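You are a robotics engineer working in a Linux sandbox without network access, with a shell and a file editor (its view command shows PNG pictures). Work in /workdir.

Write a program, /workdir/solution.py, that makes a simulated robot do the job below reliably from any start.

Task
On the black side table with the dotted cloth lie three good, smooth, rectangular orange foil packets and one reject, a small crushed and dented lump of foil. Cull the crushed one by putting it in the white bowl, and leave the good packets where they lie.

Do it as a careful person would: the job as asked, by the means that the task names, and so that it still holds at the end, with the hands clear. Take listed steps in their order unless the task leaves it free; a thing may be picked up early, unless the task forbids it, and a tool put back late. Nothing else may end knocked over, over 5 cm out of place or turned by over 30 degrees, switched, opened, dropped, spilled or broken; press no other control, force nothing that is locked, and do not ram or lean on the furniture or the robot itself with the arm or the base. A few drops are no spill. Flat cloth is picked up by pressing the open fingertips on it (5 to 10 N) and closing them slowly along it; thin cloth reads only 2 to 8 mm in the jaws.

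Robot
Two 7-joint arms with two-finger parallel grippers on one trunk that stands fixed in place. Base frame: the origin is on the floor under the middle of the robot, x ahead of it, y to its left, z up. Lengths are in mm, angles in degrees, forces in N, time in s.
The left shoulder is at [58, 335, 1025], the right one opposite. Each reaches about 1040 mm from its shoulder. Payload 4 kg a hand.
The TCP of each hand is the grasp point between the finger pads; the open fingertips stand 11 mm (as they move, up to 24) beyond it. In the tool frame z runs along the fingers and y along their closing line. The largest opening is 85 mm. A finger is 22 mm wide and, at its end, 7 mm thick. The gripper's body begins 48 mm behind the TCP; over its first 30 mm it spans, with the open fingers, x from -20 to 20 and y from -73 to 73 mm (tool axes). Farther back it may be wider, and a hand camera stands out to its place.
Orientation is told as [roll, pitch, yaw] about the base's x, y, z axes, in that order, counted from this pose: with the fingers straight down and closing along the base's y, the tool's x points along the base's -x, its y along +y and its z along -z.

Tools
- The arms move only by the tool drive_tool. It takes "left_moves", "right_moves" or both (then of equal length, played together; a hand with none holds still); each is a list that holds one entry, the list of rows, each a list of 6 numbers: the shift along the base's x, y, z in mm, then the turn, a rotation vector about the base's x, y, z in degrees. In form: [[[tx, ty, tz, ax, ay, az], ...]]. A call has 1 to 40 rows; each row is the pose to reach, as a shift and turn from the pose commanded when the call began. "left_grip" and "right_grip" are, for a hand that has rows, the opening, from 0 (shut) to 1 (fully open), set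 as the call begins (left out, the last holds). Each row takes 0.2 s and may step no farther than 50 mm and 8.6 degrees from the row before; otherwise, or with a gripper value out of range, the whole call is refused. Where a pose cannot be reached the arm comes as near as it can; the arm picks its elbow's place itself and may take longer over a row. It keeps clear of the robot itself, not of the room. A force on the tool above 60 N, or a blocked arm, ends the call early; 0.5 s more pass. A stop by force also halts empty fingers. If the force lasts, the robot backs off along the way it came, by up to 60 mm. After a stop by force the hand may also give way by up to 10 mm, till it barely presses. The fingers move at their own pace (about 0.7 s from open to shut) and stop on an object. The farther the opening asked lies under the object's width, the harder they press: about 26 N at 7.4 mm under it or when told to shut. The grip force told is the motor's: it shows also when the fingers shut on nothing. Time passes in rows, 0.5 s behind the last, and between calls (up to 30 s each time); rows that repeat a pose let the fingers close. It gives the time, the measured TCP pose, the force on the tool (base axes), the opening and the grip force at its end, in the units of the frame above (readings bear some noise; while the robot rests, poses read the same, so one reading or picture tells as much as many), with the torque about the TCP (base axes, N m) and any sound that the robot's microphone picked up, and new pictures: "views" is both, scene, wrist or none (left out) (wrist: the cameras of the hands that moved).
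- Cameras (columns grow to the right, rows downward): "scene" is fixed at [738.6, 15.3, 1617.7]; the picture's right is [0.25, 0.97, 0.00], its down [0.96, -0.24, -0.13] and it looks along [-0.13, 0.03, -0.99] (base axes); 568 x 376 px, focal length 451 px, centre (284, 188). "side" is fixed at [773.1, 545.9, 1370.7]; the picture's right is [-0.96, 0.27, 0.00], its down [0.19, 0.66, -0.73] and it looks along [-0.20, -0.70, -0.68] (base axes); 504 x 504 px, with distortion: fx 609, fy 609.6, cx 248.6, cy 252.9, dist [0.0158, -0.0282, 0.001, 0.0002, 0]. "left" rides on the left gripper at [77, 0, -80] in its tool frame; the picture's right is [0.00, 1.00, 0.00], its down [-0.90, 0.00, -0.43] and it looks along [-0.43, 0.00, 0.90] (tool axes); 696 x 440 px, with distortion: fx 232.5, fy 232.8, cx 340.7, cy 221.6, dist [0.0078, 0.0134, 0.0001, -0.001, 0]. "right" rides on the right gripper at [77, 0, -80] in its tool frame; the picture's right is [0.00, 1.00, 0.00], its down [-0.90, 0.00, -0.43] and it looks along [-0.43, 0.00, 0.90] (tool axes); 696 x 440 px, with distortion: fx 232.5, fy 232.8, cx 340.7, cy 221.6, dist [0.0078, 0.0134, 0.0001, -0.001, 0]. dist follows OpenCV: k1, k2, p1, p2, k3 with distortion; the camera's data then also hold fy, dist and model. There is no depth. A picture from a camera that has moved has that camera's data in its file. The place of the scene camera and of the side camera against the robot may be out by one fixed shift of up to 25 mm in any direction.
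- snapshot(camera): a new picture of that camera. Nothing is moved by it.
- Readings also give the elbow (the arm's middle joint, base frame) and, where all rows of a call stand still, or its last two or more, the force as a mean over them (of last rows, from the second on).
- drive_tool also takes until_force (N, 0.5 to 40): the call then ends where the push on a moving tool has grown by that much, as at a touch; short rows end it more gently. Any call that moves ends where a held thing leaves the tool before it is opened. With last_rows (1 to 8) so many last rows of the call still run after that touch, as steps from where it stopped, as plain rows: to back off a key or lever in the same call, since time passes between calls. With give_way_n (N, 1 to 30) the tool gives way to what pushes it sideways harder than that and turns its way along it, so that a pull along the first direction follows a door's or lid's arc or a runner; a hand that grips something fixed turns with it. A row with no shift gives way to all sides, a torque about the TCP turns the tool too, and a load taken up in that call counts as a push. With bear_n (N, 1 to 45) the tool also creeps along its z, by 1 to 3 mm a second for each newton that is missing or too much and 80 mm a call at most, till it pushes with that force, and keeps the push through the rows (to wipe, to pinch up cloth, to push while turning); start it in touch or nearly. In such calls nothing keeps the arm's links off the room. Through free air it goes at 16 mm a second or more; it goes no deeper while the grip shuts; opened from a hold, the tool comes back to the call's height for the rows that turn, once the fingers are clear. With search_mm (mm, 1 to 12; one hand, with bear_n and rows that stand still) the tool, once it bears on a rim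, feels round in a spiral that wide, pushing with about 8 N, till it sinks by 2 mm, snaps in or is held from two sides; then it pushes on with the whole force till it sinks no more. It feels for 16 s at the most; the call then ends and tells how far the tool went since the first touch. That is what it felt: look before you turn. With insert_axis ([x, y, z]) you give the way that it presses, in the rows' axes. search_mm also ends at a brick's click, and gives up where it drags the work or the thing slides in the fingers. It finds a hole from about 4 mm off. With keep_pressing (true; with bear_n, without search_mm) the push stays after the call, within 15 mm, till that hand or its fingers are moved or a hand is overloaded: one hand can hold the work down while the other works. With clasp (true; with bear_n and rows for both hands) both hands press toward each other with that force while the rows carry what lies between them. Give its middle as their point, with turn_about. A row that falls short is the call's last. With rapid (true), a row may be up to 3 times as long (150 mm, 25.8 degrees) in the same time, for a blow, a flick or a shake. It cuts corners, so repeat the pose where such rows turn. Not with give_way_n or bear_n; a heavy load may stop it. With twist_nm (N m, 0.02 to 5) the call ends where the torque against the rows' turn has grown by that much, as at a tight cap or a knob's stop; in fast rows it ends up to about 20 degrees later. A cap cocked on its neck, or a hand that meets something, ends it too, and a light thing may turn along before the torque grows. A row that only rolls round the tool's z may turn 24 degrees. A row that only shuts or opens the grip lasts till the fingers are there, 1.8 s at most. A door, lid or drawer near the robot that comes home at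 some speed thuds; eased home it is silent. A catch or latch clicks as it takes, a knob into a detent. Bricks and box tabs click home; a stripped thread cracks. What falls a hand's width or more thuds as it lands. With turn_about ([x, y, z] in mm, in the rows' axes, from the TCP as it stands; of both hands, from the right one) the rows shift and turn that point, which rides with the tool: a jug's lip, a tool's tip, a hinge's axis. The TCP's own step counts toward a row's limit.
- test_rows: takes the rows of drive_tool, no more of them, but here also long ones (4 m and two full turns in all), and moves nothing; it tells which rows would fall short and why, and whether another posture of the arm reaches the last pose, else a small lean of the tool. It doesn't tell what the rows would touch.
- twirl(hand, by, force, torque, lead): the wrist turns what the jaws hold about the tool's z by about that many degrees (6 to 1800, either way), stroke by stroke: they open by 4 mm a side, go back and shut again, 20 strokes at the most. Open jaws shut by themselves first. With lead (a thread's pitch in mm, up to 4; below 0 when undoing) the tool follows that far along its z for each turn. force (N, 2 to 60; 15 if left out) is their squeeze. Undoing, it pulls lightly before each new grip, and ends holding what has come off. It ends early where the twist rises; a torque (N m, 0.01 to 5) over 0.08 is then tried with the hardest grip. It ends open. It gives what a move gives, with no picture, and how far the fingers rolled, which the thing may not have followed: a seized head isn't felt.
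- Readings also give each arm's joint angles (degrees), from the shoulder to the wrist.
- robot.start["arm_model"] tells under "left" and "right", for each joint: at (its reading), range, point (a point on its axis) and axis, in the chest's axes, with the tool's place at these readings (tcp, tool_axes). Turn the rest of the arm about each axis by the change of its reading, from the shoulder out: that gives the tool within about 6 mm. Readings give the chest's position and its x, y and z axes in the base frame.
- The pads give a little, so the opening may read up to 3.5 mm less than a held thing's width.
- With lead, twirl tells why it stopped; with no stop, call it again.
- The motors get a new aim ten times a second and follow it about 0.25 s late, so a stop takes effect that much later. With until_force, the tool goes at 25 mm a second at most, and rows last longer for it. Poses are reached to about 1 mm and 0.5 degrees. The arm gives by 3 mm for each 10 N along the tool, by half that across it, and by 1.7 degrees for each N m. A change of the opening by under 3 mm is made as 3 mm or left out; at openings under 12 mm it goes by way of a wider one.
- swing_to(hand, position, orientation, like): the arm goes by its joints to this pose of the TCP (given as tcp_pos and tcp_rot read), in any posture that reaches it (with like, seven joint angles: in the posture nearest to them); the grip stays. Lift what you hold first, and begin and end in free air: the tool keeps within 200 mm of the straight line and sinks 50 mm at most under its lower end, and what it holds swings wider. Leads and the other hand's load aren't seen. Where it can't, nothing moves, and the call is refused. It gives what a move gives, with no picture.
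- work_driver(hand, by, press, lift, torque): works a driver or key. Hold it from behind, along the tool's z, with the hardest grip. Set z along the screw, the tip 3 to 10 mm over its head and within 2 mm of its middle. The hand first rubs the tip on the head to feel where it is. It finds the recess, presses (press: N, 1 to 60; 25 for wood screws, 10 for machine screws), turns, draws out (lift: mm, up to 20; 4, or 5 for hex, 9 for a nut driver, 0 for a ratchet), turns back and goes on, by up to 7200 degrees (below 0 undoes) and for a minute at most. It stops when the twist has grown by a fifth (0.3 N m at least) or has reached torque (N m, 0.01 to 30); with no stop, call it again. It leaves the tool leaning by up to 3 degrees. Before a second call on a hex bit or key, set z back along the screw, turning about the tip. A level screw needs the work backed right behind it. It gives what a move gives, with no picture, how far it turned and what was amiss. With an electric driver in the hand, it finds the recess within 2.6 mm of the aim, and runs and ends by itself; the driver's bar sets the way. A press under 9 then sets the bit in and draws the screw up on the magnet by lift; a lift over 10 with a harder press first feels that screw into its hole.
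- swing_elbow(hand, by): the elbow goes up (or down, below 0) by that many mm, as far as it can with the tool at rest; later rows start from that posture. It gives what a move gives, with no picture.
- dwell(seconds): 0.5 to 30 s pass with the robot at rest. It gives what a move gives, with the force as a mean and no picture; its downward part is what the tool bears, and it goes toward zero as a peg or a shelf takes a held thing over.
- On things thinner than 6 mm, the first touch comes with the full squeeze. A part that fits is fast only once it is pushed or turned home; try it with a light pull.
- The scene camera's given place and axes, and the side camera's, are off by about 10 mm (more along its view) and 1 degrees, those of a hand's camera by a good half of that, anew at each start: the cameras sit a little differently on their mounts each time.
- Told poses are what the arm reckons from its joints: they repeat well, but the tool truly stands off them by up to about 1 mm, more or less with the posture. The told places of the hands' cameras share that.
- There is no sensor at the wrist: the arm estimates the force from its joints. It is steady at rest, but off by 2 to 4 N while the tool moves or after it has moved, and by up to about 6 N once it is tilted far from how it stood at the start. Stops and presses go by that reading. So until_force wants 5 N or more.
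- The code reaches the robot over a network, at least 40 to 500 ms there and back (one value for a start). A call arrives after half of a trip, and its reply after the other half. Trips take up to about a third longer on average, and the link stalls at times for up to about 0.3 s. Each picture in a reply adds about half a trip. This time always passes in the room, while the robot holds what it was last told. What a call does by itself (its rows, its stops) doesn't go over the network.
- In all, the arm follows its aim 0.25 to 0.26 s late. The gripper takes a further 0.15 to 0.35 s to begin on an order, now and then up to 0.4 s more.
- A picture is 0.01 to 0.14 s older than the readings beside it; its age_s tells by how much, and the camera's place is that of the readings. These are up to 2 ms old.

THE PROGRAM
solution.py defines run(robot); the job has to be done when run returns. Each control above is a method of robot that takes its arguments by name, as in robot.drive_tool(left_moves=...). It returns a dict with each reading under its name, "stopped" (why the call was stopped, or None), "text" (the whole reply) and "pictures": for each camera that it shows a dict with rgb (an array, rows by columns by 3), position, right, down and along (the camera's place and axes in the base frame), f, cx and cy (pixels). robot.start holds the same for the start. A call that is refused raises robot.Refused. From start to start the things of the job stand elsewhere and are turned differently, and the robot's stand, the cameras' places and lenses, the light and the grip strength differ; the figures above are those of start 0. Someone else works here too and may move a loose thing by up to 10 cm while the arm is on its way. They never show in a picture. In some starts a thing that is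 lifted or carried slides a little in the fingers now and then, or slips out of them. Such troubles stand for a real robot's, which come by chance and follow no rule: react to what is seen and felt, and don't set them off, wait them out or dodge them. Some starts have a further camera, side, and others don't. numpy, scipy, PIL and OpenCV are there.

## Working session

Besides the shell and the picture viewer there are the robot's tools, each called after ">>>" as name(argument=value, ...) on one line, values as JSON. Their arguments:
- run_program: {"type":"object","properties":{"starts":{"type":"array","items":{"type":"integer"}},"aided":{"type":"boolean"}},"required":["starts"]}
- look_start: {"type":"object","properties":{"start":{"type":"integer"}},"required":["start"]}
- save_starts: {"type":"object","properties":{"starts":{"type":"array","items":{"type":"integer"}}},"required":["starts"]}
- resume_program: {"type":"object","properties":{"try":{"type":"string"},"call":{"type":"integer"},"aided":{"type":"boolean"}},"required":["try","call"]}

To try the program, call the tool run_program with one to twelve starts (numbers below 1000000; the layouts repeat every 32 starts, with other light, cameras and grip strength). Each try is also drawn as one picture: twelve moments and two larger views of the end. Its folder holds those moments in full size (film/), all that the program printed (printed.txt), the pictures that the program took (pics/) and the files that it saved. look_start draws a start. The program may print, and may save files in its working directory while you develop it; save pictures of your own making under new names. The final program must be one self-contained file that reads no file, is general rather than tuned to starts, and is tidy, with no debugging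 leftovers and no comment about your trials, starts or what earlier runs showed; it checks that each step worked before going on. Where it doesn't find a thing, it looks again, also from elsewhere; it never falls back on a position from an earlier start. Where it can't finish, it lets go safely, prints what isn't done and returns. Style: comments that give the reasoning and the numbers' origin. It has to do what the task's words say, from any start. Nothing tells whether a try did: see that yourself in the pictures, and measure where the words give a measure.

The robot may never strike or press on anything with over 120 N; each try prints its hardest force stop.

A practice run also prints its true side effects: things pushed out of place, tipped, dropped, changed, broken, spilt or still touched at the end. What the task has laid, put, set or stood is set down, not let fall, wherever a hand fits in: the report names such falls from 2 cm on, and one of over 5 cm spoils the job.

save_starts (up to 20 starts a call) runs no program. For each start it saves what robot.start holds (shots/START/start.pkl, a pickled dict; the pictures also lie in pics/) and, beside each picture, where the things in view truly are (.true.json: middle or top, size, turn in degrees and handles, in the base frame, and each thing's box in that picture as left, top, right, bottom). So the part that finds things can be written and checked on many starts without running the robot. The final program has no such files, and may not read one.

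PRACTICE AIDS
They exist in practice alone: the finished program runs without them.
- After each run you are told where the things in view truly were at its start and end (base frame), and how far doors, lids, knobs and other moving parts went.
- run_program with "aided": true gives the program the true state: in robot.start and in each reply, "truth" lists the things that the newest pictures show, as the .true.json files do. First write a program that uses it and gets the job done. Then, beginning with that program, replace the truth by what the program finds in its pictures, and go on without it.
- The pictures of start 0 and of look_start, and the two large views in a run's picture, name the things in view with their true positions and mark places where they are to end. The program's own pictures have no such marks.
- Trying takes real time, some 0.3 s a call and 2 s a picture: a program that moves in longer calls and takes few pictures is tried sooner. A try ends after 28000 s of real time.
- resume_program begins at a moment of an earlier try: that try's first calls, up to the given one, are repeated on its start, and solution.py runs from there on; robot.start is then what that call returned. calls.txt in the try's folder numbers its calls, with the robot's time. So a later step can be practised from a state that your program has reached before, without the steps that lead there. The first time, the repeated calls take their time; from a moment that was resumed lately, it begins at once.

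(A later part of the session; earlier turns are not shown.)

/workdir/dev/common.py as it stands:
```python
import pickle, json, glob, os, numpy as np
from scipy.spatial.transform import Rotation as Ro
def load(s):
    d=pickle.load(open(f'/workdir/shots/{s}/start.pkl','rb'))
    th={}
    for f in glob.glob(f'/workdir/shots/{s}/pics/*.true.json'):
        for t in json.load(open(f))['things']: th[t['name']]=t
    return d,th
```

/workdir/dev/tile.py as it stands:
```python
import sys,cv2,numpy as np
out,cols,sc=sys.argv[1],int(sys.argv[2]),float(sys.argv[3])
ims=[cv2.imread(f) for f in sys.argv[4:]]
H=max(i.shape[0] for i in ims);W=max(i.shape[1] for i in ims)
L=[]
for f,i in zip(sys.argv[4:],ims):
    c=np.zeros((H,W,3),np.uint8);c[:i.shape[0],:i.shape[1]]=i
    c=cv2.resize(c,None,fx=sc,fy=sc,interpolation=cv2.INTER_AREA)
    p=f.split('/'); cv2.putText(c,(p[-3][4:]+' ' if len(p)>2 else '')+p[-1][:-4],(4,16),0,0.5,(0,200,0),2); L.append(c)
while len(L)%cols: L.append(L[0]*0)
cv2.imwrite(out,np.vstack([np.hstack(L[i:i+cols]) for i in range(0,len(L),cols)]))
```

>>> run_program(starts=[24,25,49,56,57,88,89,36,64,93], aided=true)

```text
start 24: the program ran to its end; ended at 80 s after 38 calls; force stops 0; side effects: none; picture: runs/031_start24/film.png
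truly, at the start (base frame, mm): crumpled foil wad middle [748.0, 267.0, 717.0], turned 16.0 degrees; rag bowl middle [890.0, -35.0, 736.0], turned -117.0 degrees
truly, at the end (base frame, mm): crumpled foil wad middle [747.0, 269.0, 717.0], turned 15.0 degrees; rag bowl middle [890.0, -35.0, 736.0], turned -117.0 degrees; gold foil packet middle [800.0, 443.0, 713.0], turned 0.0 degrees; gold foil packet middle [1000.0, 213.0, 713.0], turned -90.0 degrees; gold foil packet middle [1000.0, 413.0, 713.0], turned -70.0 degrees
52.00:52.4/0.0(0.0) 51.75:52.4/0.0(0.0) 51.50:51.7/0.2(0.3) 51.25:51.7/0.7(0.1) 51.00:51.7/0.1(0.1) 50.75:51.3/0.8(0.7)
([2, 0, 15], 15.0, 0, '51.3/0.8') ([2, 0, 15], 15.0, 0, '51.3/0.8') ([2, 0, 15], 14.0, 1, '51.3/1.2')

start 25: the program ran to its end; ended at 70 s after 29 calls; force stops 0; side effects: none; picture: runs/031_start25/film.png
truly, at the start (base frame, mm): crumpled foil wad middle [704.0, 168.0, 717.0], turned -76.0 degrees; rag bowl middle [697.0, -31.0, 736.0], turned -165.0 degrees; gold foil packet middle [750.0, 382.0, 713.0], turned 0.0 degrees
truly, at the end (base frame, mm): crumpled foil wad middle [702.0, 168.0, 717.0], turned -78.0 degrees; rag bowl middle [697.0, -31.0, 736.0], turned -165.0 degrees; gold foil packet middle [750.0, 382.0, 713.0], turned 0.0 degrees; gold foil packet middle [950.0, 152.0, 713.0], turned -90.0 degrees; gold foil packet middle [950.0, 352.0, 713.0], turned -70.0 degrees
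52.00:52.4/0.5(0.0) 51.75:52.4/0.1(0.0) 51.50:52.1/1.1(0.8)
([-2, 0, 14], -77.0, 0, '52.1/1.1') ([-2, 1, 14], -77.0, 0, '52.1/0.7') ([-2, 1, 14], -78.0, 0, '52.1/0.3')

start 49: the program ran to its end; ended at 76 s after 38 calls; force stops 0; side effects: none; picture: runs/031_start49/film.png
truly, at the start (base frame, mm): crumpled foil wad middle [843.0, 277.0, 717.0], turned 179.0 degrees; rag bowl middle [740.0, 24.0, 736.0], turned -139.0 degrees
truly, at the end (base frame, mm): crumpled foil wad middle [843.0, 281.0, 717.0], turned -178.0 degrees; rag bowl middle [740.0, 24.0, 736.0], turned -139.0 degrees; gold foil packet middle [809.0, 368.0, 714.0], turned 0.0 degrees; gold foil packet middle [1000.0, 344.0, 713.0], turned -70.0 degrees; gold foil packet middle [1000.0, 144.0, 713.0], turned -90.0 degrees
52.00:52.5/0.0(0.1) 51.75:52.5/0.0(0.0) 51.50:51.5/0.2(0.6) 51.25:51.5/0.1(0.1) 51.00:51.5/0.3(0.0) 50.75:51.2/1.7(1.5)
([-1, 0, 15], -178.0, 0, '51.2/1.7') ([-1, 0, 15], -179.0, 1, '51.2/1.1') ([-2, 0, 15], -179.0, 0, '51.2/1.1')

start 56: the program ran to its end; ended at 79 s after 35 calls; force stops 0; side effects: none; picture: runs/031_start56/film.png
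truly, at the start (base frame, mm): crumpled foil wad middle [748.0, 267.0, 717.0], turned 16.0 degrees; rag bowl middle [890.0, -35.0, 736.0], turned -117.0 degrees; gold foil packet middle [800.0, 443.0, 713.0], turned 0.0 degrees
truly, at the end (base frame, mm): crumpled foil wad middle [746.0, 270.0, 717.0], turned 19.0 degrees; rag bowl middle [890.0, -35.0, 736.0], turned -117.0 degrees; gold foil packet middle [800.0, 443.0, 713.0], turned 0.0 degrees; gold foil packet middle [1000.0, 213.0, 713.0], turned -90.0 degrees; gold foil packet middle [1000.0, 413.0, 713.0], turned -70.0 degrees
52.00:52.4/0.0(0.0) 51.75:52.4/0.1(0.1) 51.50:51.6/0.3(0.0) 51.25:51.6/0.0(0.2) 51.00:51.2/0.7(0.7)
([1, 0, 16], 18.0, 0, '51.2/0.7') ([1, 0, 16], 18.0, 0, '51.2/1.0') ([1, -1, 15], 18.0, 0, '51.2/1.4')

start 57: the program ran to its end; ended at 68 s after 29 calls; force stops 0; side effects: none; picture: runs/031_start57/film.png
truly, at the start (base frame, mm): crumpled foil wad middle [704.0, 168.0, 717.0], turned -76.0 degrees; rag bowl middle [697.0, -31.0, 736.0], turned -165.0 degrees; gold foil packet middle [750.0, 382.0, 713.0], turned 0.0 degrees
truly, at the end (base frame, mm): crumpled foil wad middle [703.0, 167.0, 717.0], turned -74.0 degrees; rag bowl middle [697.0, -31.0, 736.0], turned -165.0 degrees; gold foil packet middle [750.0, 382.0, 713.0], turned 0.0 degrees; gold foil packet middle [950.0, 152.0, 713.0], turned -90.0 degrees; gold foil packet middle [950.0, 352.0, 713.0], turned -70.0 degrees
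52.00:52.5/0.1(0.1) 51.75:52.5/0.1(0.1) 51.50:51.7/1.0(0.9)
([3, 0, 16], -75.0, 0, '51.7/1.0') ([3, 0, 17], -75.0, 0, '51.7/1.3') ([3, 0, 15], -75.0, 0, '51.7/1.9')

start 88: the program ran to its end; ended at 107 s after 44 calls; force stops 0; side effects: none; picture: runs/031_start88/film.png
truly, at the start (base frame, mm): crumpled foil wad middle [748.0, 267.0, 717.0], turned 16.0 degrees; rag bowl middle [890.0, -35.0, 736.0], turned -117.0 degrees
truly, at the end (base frame, mm): crumpled foil wad middle [749.0, 266.0, 717.0], turned 17.0 degrees; rag bowl middle [890.0, -35.0, 736.0], turned -117.0 degrees; gold foil packet middle [800.0, 443.0, 713.0], turned 0.0 degrees; gold foil packet middle [1000.0, 213.0, 713.0], turned -90.0 degrees; gold foil packet middle [1000.0, 413.0, 713.0], turned -70.0 degrees
52.00:52.5/0.0(0.1) 51.75:52.5/0.1(0.1) 51.50:51.5/0.7(0.1) 51.25:51.5/0.5(0.3) 51.00:51.5/0.1(0.0) 50.75:51.2/0.9(0.5) 50.50:51.5/0.1(0.5) 50.25:51.2/1.1(1.5)
([0, 1, 16], 17.0, 0, '51.2/1.1') ([0, 0, 15], 17.0, 1, '51.2/1.1') ([-1, 1, 16], 17.0, 1, '51.2/1.0')

start 89: the program ran to its end; ended at 69 s after 29 calls; force stops 0; side effects: none; picture: runs/031_start89/film.png
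truly, at the start (base frame, mm): crumpled foil wad middle [704.0, 168.0, 717.0], turned -76.0 degrees; rag bowl middle [697.0, -31.0, 736.0], turned -165.0 degrees
truly, at the end (base frame, mm): crumpled foil wad middle [701.0, 168.0, 717.0], turned -78.0 degrees; rag bowl middle [697.0, -31.0, 736.0], turned -165.0 degrees; gold foil packet middle [750.0, 382.0, 713.0], turned 0.0 degrees; gold foil packet middle [950.0, 152.0, 713.0], turned -90.0 degrees; gold foil packet middle [950.0, 352.0, 713.0], turned -70.0 degrees
52.00:52.4/0.0(0.0) 51.75:52.4/0.1(0.1) 51.50:52.0/1.2(1.0)
([2, 1, 17], -77.0, 0, '52.0/1.2') ([2, 0, 16], -77.0, 0, '52.0/0.8') ([2, 1, 16], -77.0, 0, '52.0/0.6')

start 36: the program ran to its end; ended at 75 s after 29 calls; force stops 0; side effects: none; picture: runs/031_start36/film.png
truly, at the start (base frame, mm): crumpled foil wad middle [854.0, 103.0, 717.0], turned 0.0 degrees; rag bowl middle [865.0, -147.0, 736.0], turned 179.0 degrees
truly, at the end (base frame, mm): crumpled foil wad middle [853.0, 104.0, 717.0], turned -2.0 degrees; rag bowl middle [865.0, -147.0, 736.0], turned 179.0 degrees; gold foil packet middle [884.0, 280.0, 713.0], turned 0.0 degrees; gold foil packet middle [1084.0, 50.0, 713.0], turned -90.0 degrees; gold foil packet middle [1084.0, 250.0, 713.0], turned -70.0 degrees
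52.00:52.4/0.2(0.0) 51.75:52.4/0.0(0.0) 51.50:52.1/1.2(1.1)
([1, -1, 15], -1.0, 0, '52.1/1.2') ([1, -1, 15], -2.0, 0, '51.7/0.4') ([-1, 0, 16], -2.0, 1, '51.7/0.5')

start 64: the program ran to its end; ended at 84 s after 38 calls; force stops 0; side effects: none; picture: runs/031_start64/film.png
truly, at the start (base frame, mm): crumpled foil wad middle [813.0, 161.0, 717.0], turned 173.0 degrees; rag bowl middle [768.0, -61.0, 736.0], turned 125.0 degrees; gold foil packet middle [800.0, 369.0, 713.0], turned 0.0 degrees
truly, at the end (base frame, mm): crumpled foil wad middle [812.0, 159.0, 717.0], turned 171.0 degrees; rag bowl middle [768.0, -61.0, 736.0], turned 125.0 degrees; gold foil packet middle [800.0, 369.0, 713.0], turned 0.0 degrees; gold foil packet middle [1000.0, 139.0, 713.0], turned -90.0 degrees; gold foil packet middle [1000.0, 339.0, 713.0], turned -70.0 degrees
52.00:52.5/0.0(0.1) 51.75:52.5/0.0(0.0) 51.50:51.7/0.5(0.5) 51.25:51.7/0.5(0.4) 51.00:51.7/0.1(0.2) 50.75:51.2/0.9(1.4)
([-1, 0, 15], 172.0, 0, '51.2/0.9') ([-2, 0, 15], 171.0, 0, '51.2/1.6') ([-2, 0, 15], 171.0, 0, '51.2/0.8')

start 93: the program ran to its end; ended at 77 s after 38 calls; force stops 0; side effects: none; picture: runs/031_start93/film.png
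truly, at the start (base frame, mm): crumpled foil wad middle [829.0, 182.0, 717.0], turned 161.0 degrees; rag bowl middle [865.0, -92.0, 736.0], turned 13.0 degrees
truly, at the end (base frame, mm): crumpled foil wad middle [829.0, 183.0, 717.0], turned 162.0 degrees; rag bowl middle [865.0, -92.0, 736.0], turned 13.0 degrees; gold foil packet middle [808.0, 330.0, 714.0], turned 0.0 degrees; gold foil packet middle [1008.0, 100.0, 713.0], turned -90.0 degrees; gold foil packet middle [1008.0, 300.0, 713.0], turned -70.0 degrees
52.00:52.5/0.1(0.1) 51.75:52.5/0.0(0.1) 51.50:51.5/0.0(0.5) 51.25:51.5/0.1(0.2) 51.00:51.5/0.1(0.0) 50.75:51.2/1.0(1.2)
([3, 1, 17], 161.0, 0, '51.2/1.0') ([3, 1, 16], 161.0, 0, '51.2/0.9') ([3, 1, 17], 161.0, 0, '51.2/0.9')
```

```bash
cd /workdir/dev; cat > reach2.py <<'EOF'
from common import *
SH={'L':np.array([58,335,1025.]),'R':np.array([58,-335,1025.])}
def need(p,hd,sh,lim=728):
    for t in range(0,80):
        z=np.array([np.cos(np.radians(hd))*np.sin(np.radians(t)),np.sin(np.radians(hd))*np.sin(np.radians(t)),-np.cos(np.radians(t))])
        if np.linalg.norm(p-309.5*z-sh)<=lim: return t
    return 99
for s in range(32):
    d,th=load(s); w=th['crumpled foil wad']; b=np.array(th['rag bowl']['centre']); o=f"{s:2d} w{w['centre'][:2]} y{w['yaw']:5.0f} b{b[:2].tolist()} "
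    for h,sh in SH.items():
        p=np.array(w['centre'])+[0,0,10]; az=np.degrees(np.arctan2(*(p-sh)[1::-1])); off=(w['yaw']-az+90)%180-90
        q=np.r_[b[:2],755]; ab=np.degrees(np.arctan2(*(q-sh)[1::-1]))
        o+=f"| {h} off{off:4.0f} pitch{need(p,az+off,sh):3d} rad{need(p,az,sh):3d} bowl{need(q,ab,sh):3d} "
    print(o.replace('.0',''))
EOF
python3 reach2.py
```

```text
 0 w[813, 161] y  173 b[768, -61] | L off   6 pitch  9 rad  9 bowl 17 | R off -40 pitch 99 rad 35 bowl  7 
 1 w[887, -38] y   95 b[746, -220] | L off -61 pitch 99 rad 37 bowl 31 | R off  75 pitch 99 rad 30 bowl  0 
 2 w[849, 114] y  122 b[842, -66] | L off -42 pitch 26 rad 18 bowl 30 | R off -88 pitch 99 rad 37 bowl 20 
 3 w[860, 113] y  -16 b[940, -48] | L off  -1 pitch 20 rad 20 bowl 50 | R off -45 pitch 99 rad 39 bowl 41 
 4 w[854, 103] y    0 b[865, -147] | L off  16 pitch 21 rad 20 bowl 44 | R off -29 pitch 46 rad 37 bowl 20 
 5 w[825, 179] y  126 b[944, -50] | L off -43 pitch 15 rad 11 bowl 52 | R off -88 pitch 99 rad 40 bowl 42 
 6 w[689, 296] y  174 b[866, -31] | L off  -2 pitch  0 rad  0 bowl 31 | R off -51 pitch 99 rad 33 bowl 26 
 7 w[777, 262] y -157 b[777, -56] | L off  29 pitch  0 rad  0 bowl 18 | R off -17 pitch 47 rad 43 bowl  9 
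 8 w[919, 185] y  -32 b[898, -4] | L off -22 pitch 32 rad 29 bowl 36 | R off -63 pitch 99 rad 99 bowl 35 
 9 w[766, 158] y -113 b[934, -156] | L off  81 pitch  3 rad  1 bowl 99 | R off  32 pitch 33 rad 26 bowl 33 
10 w[714, 209] y   83 b[881, -36] | L off -86 pitch  0 rad  0 bowl 35 | R off  43 pitch 38 rad 24 bowl 29 
11 w[796, 261] y   75 b[815, -25] | L off  81 pitch 99 rad  3 bowl 21 | R off  36 pitch 99 rad 47 bowl 17 
12 w[695, 274] y -102 b[831, -54] | L off  83 pitch  0 rad  0 bowl 27 | R off  34 pitch 41 rad 30 bowl 18 
13 w[827, 211] y  -40 b[828, -122] | L off -31 pitch 12 rad 10 bowl 33 | R off -75 pitch 99 rad 46 bowl 14 
14 w[798, 50] y -175 b[701, -172] | L off  26 pitch 14 rad 13 bowl 18 | R off -22 pitch 23 rad 21 bowl  0 
15 w[837, 322] y   12 b[827, 10] | L off  13 pitch 10 rad 10 bowl 21 | R off -28 pitch 99 rad 99 bowl 22 
16 w[722, 162] y   78 b[806, -75] | L off -87 pitch  0 rad  0 bowl 24 | R off  41 pitch 28 rad 20 bowl 13 
17 w[843, 277] y  179 b[740, 24] | L off   3 pitch 12 rad 12 bowl  5 | R off -39 pitch 99 rad 99 bowl  9 
18 w[838, 185] y  105 b[842, -175] | L off -64 pitch 99 rad 13 bowl 43 | R off  71 pitch 99 rad 44 bowl 14 
19 w[841, 34] y   39 b[906, -148] | L off  60 pitch 99 rad 22 bowl 56 | R off  14 pitch 28 rad 27 bowl 27 
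20 w[745, -110] y  -90 b[930, -143] | L off -57 pitch 45 rad 18 bowl 65 | R off  72 pitch  0 rad  0 bowl 33 
21 w[736, 347] y   86 b[889, -4] | L off  85 pitch  0 rad  0 bowl 34 | R off  41 pitch 99 rad 52 bowl 33 
22 w[923, 89] y -159 b[799, -118] | L off  37 pitch 52 rad 34 bowl 28 | R off  -5 pitch 53 rad 52 bowl  9 
23 w[898, 161] y  178 b[850, -117] | L off  10 pitch 26 rad 25 bowl 37 | R off -33 pitch 99 rad 57 bowl 18 
24 w[748, 267] y   16 b[890, -35] | L off  22 pitch  0 rad  0 bowl 37 | R off -25 pitch 45 rad 38 bowl 31 
25 w[704, 168] y  -76 b[697, -31] | L off -62 pitch  0 rad  0 bowl  2 | R off  66 pitch 99 rad 18 bowl  0 
26 w[732, 119] y  145 b[955, -109] | L off -17 pitch  0 rad  0 bowl 72 | R off -69 pitch 99 rad 16 bowl 40 
27 w[757, 44] y   81 b[931, -102] | L off -76 pitch 99 rad  6 bowl 56 | R off  53 pitch 24 rad 13 bowl 35 
28 w[792, 235] y   67 b[729, -51] | L off  75 pitch 11 rad  3 bowl  9 | R off  29 pitch 56 rad 42 bowl  1 
29 w[829, 182] y  161 b[865, -92] | L off  -8 pitch 11 rad 11 bowl 37 | R off -53 pitch 99 rad 42 bowl 22 
30 w[859, -54] y    5 b[742, -180] | L off  31 pitch 41 rad 32 bowl 25 | R off -14 pitch 24 rad 24 bowl  0 
31 w[788, 85] y -158 b[864, -99] | L off  41 pitch 12 rad  9 bowl 38 | R off  -8 pitch 22 rad 22 bowl 22 
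```

```bash
cd /workdir; python3 dev/tile.py dev/a.png 3 0.8 $(for s in 1 7 11 18 20 22 26 33 38; do ls shots/$s/pics/*scene.png; done); ls runs/003_start3/pics | head -30
```

```text
000_left.json
000_left.png
000_right.json
000_right.png
000_scene.json
000_scene.png
000_side.json
000_side.png
021_left.json
021_left.png
021_scene.json
021_scene.png
022_left.json
022_left.png
023_left.json
023_left.png
023_scene.json
023_scene.png
024_left.json
024_left.png
024_scene.json
024_scene.png
030_left.json
030_left.png
030_scene.json
030_scene.png
031_left.json
031_left.png
031_scene.json
031_scene.png
```

View /workdir/dev/a.png

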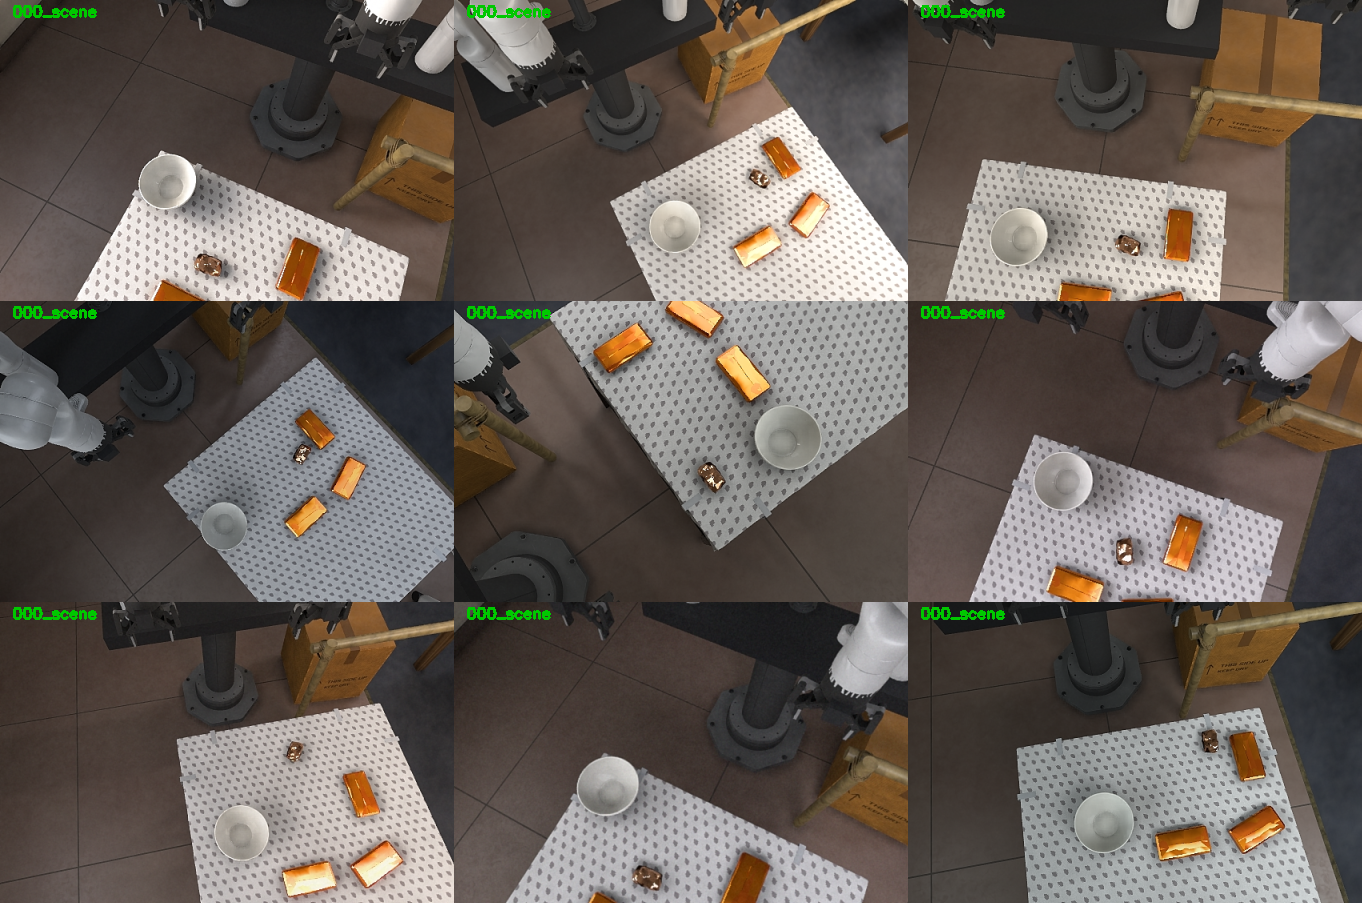

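```bash
mkdir -p /workdir/src; cd /workdir/src; cat > a_head.py <<'EOF'
"""Cull the crushed foil lump: put it into the white bowl and leave the good packets alone.

The scene camera gives a rough first look. A hand camera then measures the table, the lump, the
packets and the bowl, and looks again before each approach, since things may be moved or dropped.
Lengths are in mm, angles in degrees, forces in N, and places in the robot's base frame.
"""
from collections import namedtuple
from itertools import product

import cv2
import numpy as np
from scipy import ndimage
from scipy.spatial.transform import Rotation

# The things of the job, measured with the hand camera and the fingertips.
LUMP_SIZE = (79.0, 52.0, 30.0)
PACKET_HEIGHT = 23.0
BOWL_HEIGHT = 68.0
RIM_RADIUS = 73.5
# (radius, height) of the bowl as seen from above: floor, inner wall, rim, and the drop outside.
BOWL_PROFILE = np.array([(0, 8), (33, 8), (42, 16), (52, 25), (58, 33), (62, 41), (66.5, 51),
                         (70, 61), (72, 68), (76, 68), (76.1, 0)])
# A side table's usual height. It serves for the first rough look only; the true one is measured.
USUAL_TABLE_HEIGHT = 700.0

# The robot, from its description and its arm model.
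SHOULDER = {"left": np.array([58.0, 335.0, 1025.0]), "right": np.array([58.0, -335.0, 1025.0])}
HAND_LENGTH = 309.5  # from the wrist's centre to the TCP
WRIST_REACH = 728.0  # upper arm and forearm make 735; the rest keeps the elbow a little bent
FULL_OPENING = 85.0
STRAIGHT_DOWN = np.diag([-1.0, 1.0, -1.0])  # the tool's axes at roll = pitch = yaw = 0
UP = np.array([0.0, 0.0, 1.0])

# Pictures are redrawn as maps from above, over all that the arms reach in front of the robot.
CELL = 1.5
CORNER = np.array([400.0, -600.0])
GRID = CORNER + CELL * np.stack(np.mgrid[:570, :840], axis=-1)

Lump = namedtuple("Lump", "centre heading width")


class Setback(Exception):
    """A step did not work out; the job goes on from a new look."""


def direction(heading):
    return np.array([np.cos(np.radians(heading)), np.sin(np.radians(heading)), 0.0])


def bearing(hand, point):
    """The heading from the hand's shoulder to a point."""
    dx, dy = point[:2] - SHOULDER[hand][:2]
    return np.degrees(np.arctan2(dy, dx))


def line_angle(angle):
    """An angle between two lines that have no front or back: -90 to 90."""
    return (angle + 90) % 180 - 90


def tool_axes(heading, lean):
    """Fingers leaning from straight down toward the heading, jaws level, camera on top."""
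    turn = Rotation.from_euler("ZY", [heading, -lean], degrees=True).as_matrix()
    return turn @ np.diag([1.0, -1.0, -1.0])


def tip_length(opening):
    """How far the fingertips stand beyond the TCP: they swing forward on 57.5 mm links."""
    return np.sqrt(57.5 ** 2 - (opening / 2 - 5.7) ** 2) - 33


def hand_parts(opening):
    """The hand as convex parts in the tool frame, each given by the outlines of its two ends."""
    def oblong(half_x, y0, y1, z):
        return [(half_x, y0, z), (half_x, y1, z), (-half_x, y1, z), (-half_x, y0, z)]

    def ring(radius, z):
        return [radius * direction(angle) + z * UP for angle in range(0, 360, 30)]

    face, tip = opening / 2, tip_length(opening)
    finger = [(oblong(11, face, face + 7.5, tip), oblong(11, face, face + 7.5, tip - 38)),
              (oblong(13, face + 3, face + 7.5, tip - 4), oblong(13, face, face + 31, tip - 47)),
              (oblong(19.5, face + 1, face + 13, tip - 40), oblong(19.5, 7, 19, -78)),
              (oblong(12, face + 19, face + 31, tip - 47), oblong(12, 55, 73, -85))]
    parts = [np.array(part) * (1, side, 1) for part in finger for side in (1, -1)]
    return parts + [np.array(part) for part in [(ring(38, -63), ring(38, -130)),
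                                                (ring(47, -130), ring(47, -HAND_LENGTH))]]


def disc(diameter):
    """A round patch of map cells."""
    cells = 2 * round(diameter / CELL / 2) + 1
    return cv2.getStructuringElement(cv2.MORPH_ELLIPSE, (cells, cells))


def morph(mask, operation, diameter):
    return cv2.morphologyEx(mask.astype(np.uint8), operation, disc(diameter)) > 0


def blobs(mask, least_area):
    """The convex outlines, filled, of a map's patches of at least that area."""
    outlines, _ = cv2.findContours(mask.astype(np.uint8), cv2.RETR_EXTERNAL,
                                   cv2.CHAIN_APPROX_SIMPLE)
    return [cv2.fillConvexPoly(np.zeros(mask.shape, np.uint8), cv2.convexHull(outline), 1) > 0
            for outline in outlines if cv2.contourArea(outline) * CELL ** 2 >= least_area]


EOF
cat > b_view.py <<'EOF'
class View:
    """One picture with its camera, and what can be found in it."""

    def __init__(self, picture, hidden_by=()):
        self.camera = picture
        self.rgb = picture["rgb"].astype(np.float32)
        self.grey = self.rgb.mean(axis=2)
        blind = np.zeros(self.grey.shape, np.uint8)
        for part in hidden_by:
            outline = np.round(self.project(part.reshape(-1, 3))).astype(np.int32)
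            cv2.fillConvexPoly(blind, cv2.convexHull(outline), 1)
        self.clear = cv2.dilate(blind, np.ones((7, 7), np.uint8)) == 0

    def project(self, points):
        """Pixels (column, row) of points, by OpenCV's lens model."""
        cam = self.camera
        local = (points - cam["position"]) @ np.array([cam["right"], cam["down"], cam["along"]]).T
        # What lies beside or behind the camera is sent to a place well outside the picture.
        depth = np.maximum(local[..., 2], np.hypot(local[..., 0], local[..., 1]) / 2.5)
        x, y = local[..., 0] / depth, local[..., 1] / depth
        k1, k2, p1, p2, k3 = cam.get("dist", np.zeros(5))
        r2 = x * x + y * y
        held = np.minimum(r2, 3.5)  # the lens polynomial holds only as far as the picture's corners
        gain = 1 + held * (k1 + held * (k2 + held * k3))
        column = cam["f"] * (x * gain + 2 * p1 * x * y + p2 * (r2 + 2 * x * x))
        row = cam.get("fy", cam["f"]) * (y * gain + p1 * (r2 + 2 * y * y) + 2 * p2 * x * y)
        return np.stack([column + cam["cx"], row + cam["cy"]], axis=-1).astype(np.float32)

    def maps(self, height, *images):
        """Where the level plane at that height is seen, and the images as maps of that plane."""
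        pixels = self.project(np.dstack([GRID, np.full(GRID.shape[:2], height)]))
        seen = cv2.remap(self.clear.astype(np.float32), pixels, None, cv2.INTER_LINEAR) > 0.99
        return [seen] + [cv2.remap(image, pixels, None, cv2.INTER_LINEAR,
                                   borderMode=cv2.BORDER_REPLICATE) for image in images]

    def cloth(self, table):
        """The map of the dotted cloth: the outline of the largest crowd of dark dots."""
        seen, grey = self.maps(table, self.grey)
        ground = cv2.morphologyEx(grey, cv2.MORPH_CLOSE, disc(18))  # the dots are 10 by 15 mm
        dark = (grey < 0.84 * ground) & (ground > 0.45 * np.percentile(self.grey, 97)) & seen
        _, labels, stats, _ = cv2.connectedComponentsWithStats(dark.astype(np.uint8))
        area, span = stats[:, 4] * CELL ** 2, stats[:, 2:4].max(axis=1) * CELL
        dots = ((area > 35) & (area < 220) & (span < 24))[labels]
        # The dots stand 25 mm apart, so they merge into a sheet; stray specks elsewhere do not.
        sheets = blobs(morph(morph(dots, cv2.MORPH_CLOSE, 36), cv2.MORPH_OPEN, 45), 100 * 100)
        return max(sheets, key=np.sum, default=np.zeros_like(dots))

    def colours(self, table, cloth):
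        """Brightness and warmth of each pixel, against the cloth's white as this camera sees it."""
        seen, rgb = self.maps(table, self.rgb)
        sample = rgb[seen & cloth]
        sample = sample[np.ptp(sample, axis=1) < 0.3 * sample.max(axis=1)]
        if len(sample) < 200:
            raise Setback("the cloth is not in view")
        grey = sample.mean(axis=1)
        balanced = cv2.GaussianBlur(self.rgb, (0, 0), 0.8) / np.median(
            sample[grey >= np.median(grey)], axis=0)
        red, blue = balanced[..., 0], balanced[..., 2]
        return balanced.mean(axis=2), (red - blue) / (red + blue + 0.1)

    def foil(self, table, cloth):
        """The lump (or None), the map of the packets, and where that map is known.

        Cloth, dots and bowl have a warmth under 0.1, the brown lump 0.2 to 0.45 and the orange
        packets over 0.5. A thing's footprint is what it covers on both a low and a high plane.
        """
        _, warmth = self.colours(table, cloth)
        low_seen, low = self.maps(table + 5, warmth)
        high_seen, high = self.maps(table + PACKET_HEIGHT, warmth)
        seen = low_seen & high_seen
        near_cloth = morph(cloth, cv2.MORPH_DILATE, 12)
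        warmth = np.minimum(low, high) * (seen & near_cloth)
        warm = morph(warmth > 0.14, cv2.MORPH_CLOSE, 5)
        packets = np.zeros_like(warm)
        for blob in blobs(morph(warmth > 0.52, cv2.MORPH_OPEN, 6), 500):
            packets |= blob
        rest = warm & ~morph(packets, cv2.MORPH_DILATE, 6)
        found = []
        for blob in blobs(morph(ndimage.binary_fill_holes(rest), cv2.MORPH_OPEN, 9), 800):
            centre, sides, angle = cv2.minAreaRect(GRID[blob].astype(np.float32))
            found.append((centre, sides, angle, blob))
        return found, packets, seen

    def bowl(self, table, cloth):
        """The bowl's centre, or None: the place whose rim-sized ring runs best along edges.

        White on white has little contrast, so an edge counts by its direction alone.
        """
        seen, grey = self.maps(table + BOWL_HEIGHT, self.grey)
        smooth = np.log(cv2.GaussianBlur(grey, (0, 0), 1.0) + 10)
        slope = np.gradient(smooth, axis=0) + 1j * np.gradient(smooth, axis=1)
        edges = slope ** 2 / (np.abs(slope) ** 2 + 0.008 ** 2) * seen  # 0.008 a cell is grain
        x, y = np.mgrid[-54:55, -54:55] * CELL
        ring = np.exp(-0.5 * ((np.hypot(x, y) - RIM_RADIUS) / 1.5) ** 2)
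        ring /= ring.sum()
        twice = 2 * np.arctan2(y, x)
        fit = (cv2.filter2D(edges.real.copy(), -1, ring * np.cos(twice))
               + cv2.filter2D(edges.imag.copy(), -1, ring * np.sin(twice)))
        fit *= morph(cloth, cv2.MORPH_DILATE, 60)
        best = np.unravel_index(np.argmax(fit), fit.shape)
        return GRID[best], fit


EOF
cd ../dev; cat > p1.py <<'EOF'
from common import *
import time,sys
exec(open('../src/a_head.py').read()+open('../src/b_view.py').read())
ims=[]
for s in range(40):
    d,th=load(s); v=View(d['pictures']['scene']); t0=time.time()
    c=v.cloth(700.); found,pk,seen=v.foil(700.,c); b,fit=v.bowl(700.,c)
    w=np.array(th['crumpled foil wad']['centre'][:2]); bt=np.array(th['rag bowl']['centre'][:2])
    far=np.hypot(*(GRID-b).transpose(2,0,1))>30
    print(s,'bowl',np.round(b-bt).astype(int),round(fit.max(),2),round(fit[far].max(),2),[ (np.round(np.array(f[0])-w).astype(int).tolist(),int(max(f[1])),int(min(f[1]))) for f in found])
    if s in(1,7,18,20,26,33,21,8):
        im=v.maps(715.,v.rgb)[1][...,::-1].astype(np.uint8).copy()
        for m,col in [(c,(0,255,0)),(pk,(255,0,0))]+[(f[3],(0,0,255)) for f in found]:
            cv2.drawContours(im,cv2.findContours(m.astype(np.uint8),cv2.RETR_LIST,cv2.CHAIN_APPROX_SIMPLE)[0],-1,col,1)
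        ims.append(im[130:500,190:760])
print(time.time()-t0)
cv2.imwrite('a.png',cv2.resize(np.vstack([np.hstack(ims[i:i+3]) for i in(0,3)]),None,fx=.85,fy=.85,interpolation=cv2.INTER_AREA))
EOF
python3 p1.py
```

```text
0 bowl [-8  2] 0.78 0.38 [([169, -17], 121, 42), ([162, 178], 78, 17), ([37, 225], 70, 27), ([-7, 11], 69, 42)]
1 bowl [-26   2] 0.88 0.36 [([-21, 3], 67, 40)]
2 bowl [  0 -16] 0.89 0.36 [([9, -22], 44, 43)]
3 bowl [14 -2] 0.86 0.28 [([18, 5], 65, 43)]
4 bowl [-21  12] 0.89 0.42 [([-21, 18], 67, 37)]
5 bowl [-6  4] 0.8 0.38 [([307, -103], 125, 48), ([288, 85], 142, 61), ([-7, 9], 65, 40)]
6 bowl [  0 -17] 0.87 0.35 [([286, -132], 102, 20), ([2, -18], 59, 39)]
7 bowl [-6 -7] 0.8 0.33 [([159, -127], 135, 49), ([159, 69], 141, 36)]
8 bowl [-6 13] 0.88 0.35 [([205, -118], 135, 73), ([204, 81], 143, 72)]
9 bowl [ 4 14] 0.84 0.35 [([230, -67], 96, 30), ([218, 115], 142, 46), ([1, 12], 56, 38), ([0, 139], 140, 71)]
10 bowl [17 -2] 0.82 0.3 []
11 bowl [-20   2] 0.87 0.41 [([-20, 5], 65, 43)]
12 bowl [-6 -9] 0.87 0.39 [([-6, -9], 54, 39)]
13 bowl [-12 -19] 0.89 0.4 [([217, 65], 136, 68), ([205, -96], 76, 60), ([-8, -22], 62, 37)]
14 bowl [ -2 -17] 0.87 0.42 [([0, -15], 67, 40)]
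15 bowl [  2 -22] 0.88 0.32 [([7, -23], 68, 38)]
16 bowl [8 6] 0.87 0.42 [([8, 9], 67, 38)]
17 bowl [ 10 -14] 0.81 0.27 [([14, -7], 69, 39)]
18 bowl [-19   8] 0.82 0.4 [([177, -98], 107, 42), ([152, 77], 142, 72), ([-17, 13], 68, 39)]
19 bowl [ -5 -12] 0.86 0.39 [([-5, -11], 65, 42)]
20 bowl [-194  406] 0.36 0.31 [([184, 202], 66, 18), ([36, 370], 84, 22), ([-5, 3], 67, 40)]
21 bowl [ 3 13] 0.83 0.38 [([292, 97], 142, 35), ([268, -116], 144, 76), ([-5, 21], 64, 37)]
22 bowl [ 12 -16] 0.75 0.37 [([138, -39], 55, 28), ([-2, 138], 70, 21), ([14, -6], 61, 44)]
23 bowl [-15  -2] 0.87 0.42 [([207, 107], 124, 69), ([31, 126], 94, 72), ([-21, 4], 63, 39)]
24 bowl [18  0] 0.87 0.34 [([280, 15], 76, 37), ([15, 11], 69, 45)]
25 bowl [ 2 12] 0.81 0.42 [([5, 19], 68, 44)]
26 bowl [-2  2] 0.84 0.36 [([358, -29], 72, 39), ([355, 133], 141, 42), ([-9, 1], 58, 41)]
27 bowl [ -3 -20] 0.77 0.34 [([326, -6], 149, 66), ([317, 200], 144, 70), ([107, 224], 142, 72), ([-10, -20], 63, 37)]
28 bowl [-12 -10] 0.87 0.33 [([-7, -10], 69, 41)]
29 bowl [  8 -14] 0.87 0.38 [([0, -8], 61, 43)]
30 bowl [-12  -4] 0.87 0.38 [([-8, -1], 66, 40)]
31 bowl [10 -6] 0.81 0.32 [([221, 72], 75, 26), ([4, -1], 69, 43)]
32 bowl [10 14] 0.75 0.41 [([200, 3], 112, 72), ([56, 210], 54, 34), ([15, 12], 61, 43)]
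33 bowl [-2  2] 0.93 0.24 [([0, 6], 66, 42)]
34 bowl [-4 -9] 0.86 0.36 [([-3, -3], 71, 42)]
35 bowl [-8  4] 0.85 0.33 [([-6, 8], 66, 43)]
36 bowl [-9 -8] 0.82 0.42 [([-7, -2], 66, 36)]
37 bowl [-7 12] 0.87 0.39 [([263, -119], 126, 61), ([250, 85], 122, 24), ([74, 116], 141, 72)]
38 bowl [-18   0] 0.86 0.36 [([273, -122], 117, 28), ([277, 93], 110, 15), ([-12, 1], 49, 41)]
39 bowl [-6 -2] 0.8 0.32 [([173, -105], 118, 73), ([175, 85], 145, 73)]
0.2638845443725586
```

```bash
cd /workdir/dev; cat > p2.py <<'EOF'
from common import *
exec(open('../src/a_head.py').read()+open('../src/b_view.py').read())
cols=[]
for s in (7,8,10,37,39,2,20,18):
    d,th=load(s); v=View(d['pictures']['scene']); c=v.cloth(700.); br,wm=v.colours(700.,c)
    _,rgb,W,B=v.maps(715.,v.rgb,wm,br)
    i,j=((np.array(th['crumpled foil wad']['centre'][:2])-CORNER)/CELL).astype(int)
    sl=np.s_[i-60:i+200,j-85:j+85]
    cm=lambda a:cv2.applyColorMap((np.clip(a,0,1)*255).astype(np.uint8),cv2.COLORMAP_TURBO)
    im=rgb[...,::-1].astype(np.uint8).copy(); cv2.drawContours(im,cv2.findContours(c.astype(np.uint8),cv2.RETR_LIST,cv2.CHAIN_APPROX_SIMPLE)[0],-1,(0,255,0),1)
    cols.append(np.vstack([im[sl],cm(W)[sl],cm(B/1.3)[sl]]))
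cv2.imwrite('a.png',np.hstack(cols))
d,th=load(20); print(d['pictures']['scene']['position'],th['rag bowl'])
EOF
python3 p2.py
```

```text
[ 603.3 -176.9 1676.1] {'name': 'rag bowl', 'centre': [930.0, -143.0, 736.0], 'size': [150.0, 148.0, 68.0], 'yaw': -156.0, 'tilt': 0, 'foot_top_z': [702.0, 770.0], 'box': [144, 339, 222, 391]}
```

View /workdir/dev/a.png

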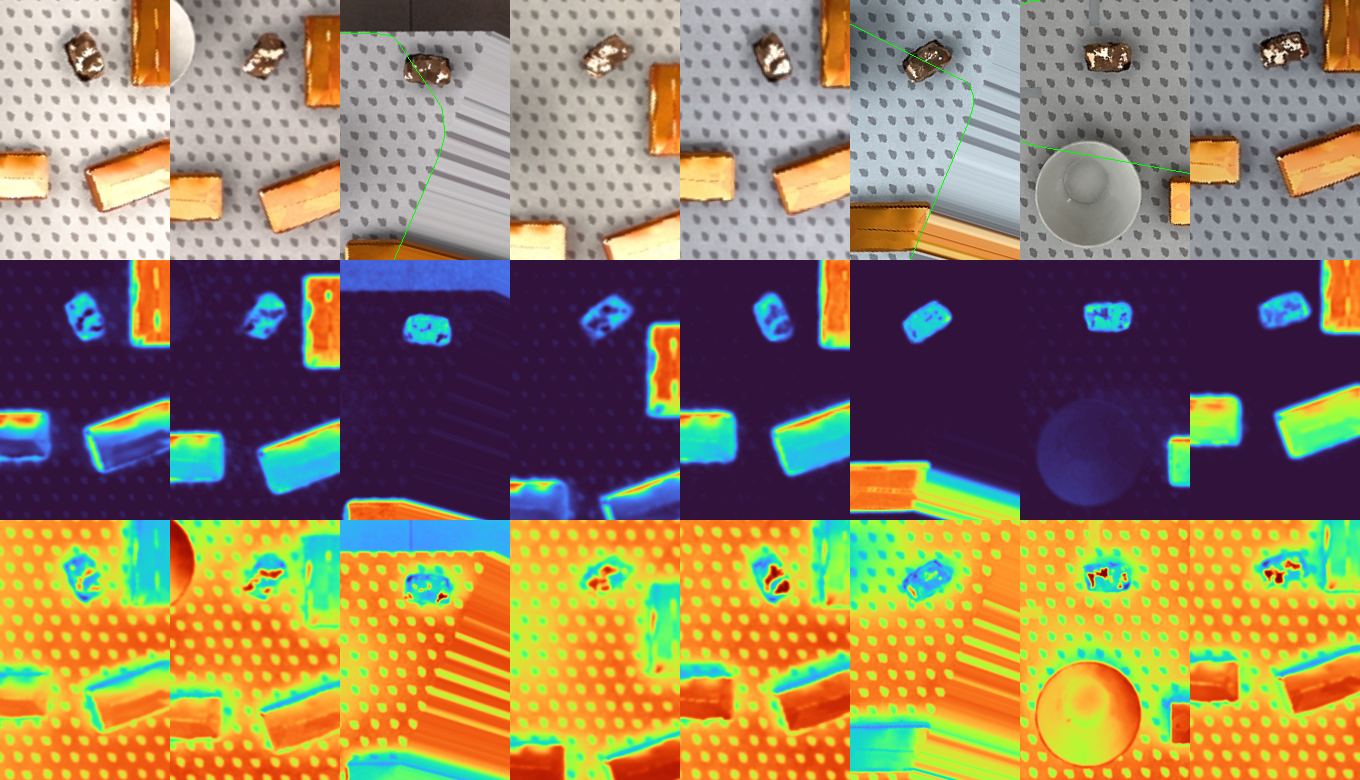

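```bash
cd /workdir/src; python3 - <<'EOF'
s=open('b_view.py').read()
a=s.index("        # The dots stand 25 mm apart"); b=s.index("    def colours")
s=s[:a]+'''        # The dots stand 25 mm apart, so they merge into a sheet; stray specks elsewhere do not.
        sheet = morph(dots, cv2.MORPH_CLOSE, 36)
        sheet = ndimage.binary_propagation(morph(sheet, cv2.MORPH_OPEN, 45),
                                           mask=morph(sheet, cv2.MORPH_DILATE, 15))
        return max(blobs(sheet, 100 * 100), key=np.sum, default=np.zeros_like(dots))

'''+s[b:]
a=s.index("    def foil"); b=s.index("    def bowl")
s=s[:a]+'''    def foil(self, table, cloth):
        """The lump (or None), the map of the packets, and where that map is known.

        Cloth, dots and bowl have a warmth under 0.1. The lump is dark brown (warmth 0.15 to 0.5)
        with white glints; a packet is orange (over 0.6) or, in glare, pale and bright.
        A thing's footprint is what it covers on both a low and a high plane.
        """
        images = self.colours(table, cloth)
        low_seen, _, low_warmth = self.maps(table + 5, *images)
        seen, brightness, warmth = self.maps(table + PACKET_HEIGHT, *images)
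        seen &= low_seen
        foil = morph((warmth > 0.12) & seen & cloth, cv2.MORPH_OPEN, 3)
        low_foil = morph((low_warmth > 0.12) & seen & cloth, cv2.MORPH_OPEN, 3)
        brown = foil & (warmth < 0.55) & (brightness < 0.65)
        outlines = blobs(morph(foil, cv2.MORPH_CLOSE, 9), 600)
        found = []
        for blob in outlines:
            centre, sides, angle = cv2.minAreaRect(GRID[blob].astype(np.float32))
            found.append((centre, sides, angle, blob, brown[blob].mean()))
        return found, None, seen

'''+s[b:]
s=s.replace("fit *= morph(cloth, cv2.MORPH_DILATE, 60)","fit *= ndimage.distance_transform_edt(~cloth) * CELL < 2 * RIM_RADIUS")
open('b_view.py','w').write(s)
EOF
cd ../dev; cat > p1.py <<'EOF'
from common import *
exec(open('../src/a_head.py').read()+open('../src/b_view.py').read())
W=[];O=[]
for s in range(40):
  d,th=load(s)
  for cam in ('scene','side'):
    if cam not in d['pictures']: continue
    v=View(d['pictures'][cam]); c=v.cloth(700.)
    if c.sum()<100: print(s,cam,'no cloth'); continue
    found,pk,seen=v.foil(700.,c); b,fit=v.bowl(700.,c)
    w=np.array(th['crumpled foil wad']['centre'][:2]); bt=np.array(th['rag bowl']['centre'][:2])
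    if np.linalg.norm(b-bt)>45 or fit.max()<.65: print(s,cam,'bowl',np.round(b-bt),round(fit.max(),2))
    hit=0
    for f in found:
        e=(s,cam,int(max(f[1])),int(min(f[1])),round(float(f[4]),2))
        if np.linalg.norm(f[0]-w)<45: W.append(e);hit=1
        else: O.append(e)
    if not hit: print(s,cam,'no wad')
print(sorted(W,key=lambda e:e[4])[:6],np.percentile([e[2:4] for e in W],[0,50,100],axis=0))
print(sorted(O,key=lambda e:-e[4])[:14])
EOF
python3 p1.py
```

```text
[(39, 'scene', 70, 44, 0.57), (37, 'scene', 71, 42, 0.58), (5, 'scene', 70, 43, 0.61), (18, 'scene', 73, 43, 0.61), (8, 'scene', 69, 44, 0.63), (11, 'side', 68, 46, 0.63)] [[65. 41.]
 [69. 45.]
 [74. 66.]]
[(10, 'side', 30, 25, 0.99), (26, 'side', 33, 25, 0.98), (35, 'side', 31, 25, 0.98), (23, 'side', 45, 34, 0.97), (1, 'side', 406, 31, 0.96), (22, 'side', 42, 33, 0.96), (7, 'side', 36, 31, 0.95), (30, 'side', 31, 24, 0.95), (34, 'side', 331, 30, 0.94), (14, 'side', 319, 32, 0.93), (39, 'side', 125, 33, 0.92), (14, 'side', 76, 16, 0.91), (24, 'side', 374, 29, 0.91), (30, 'side', 109, 16, 0.91)]
```

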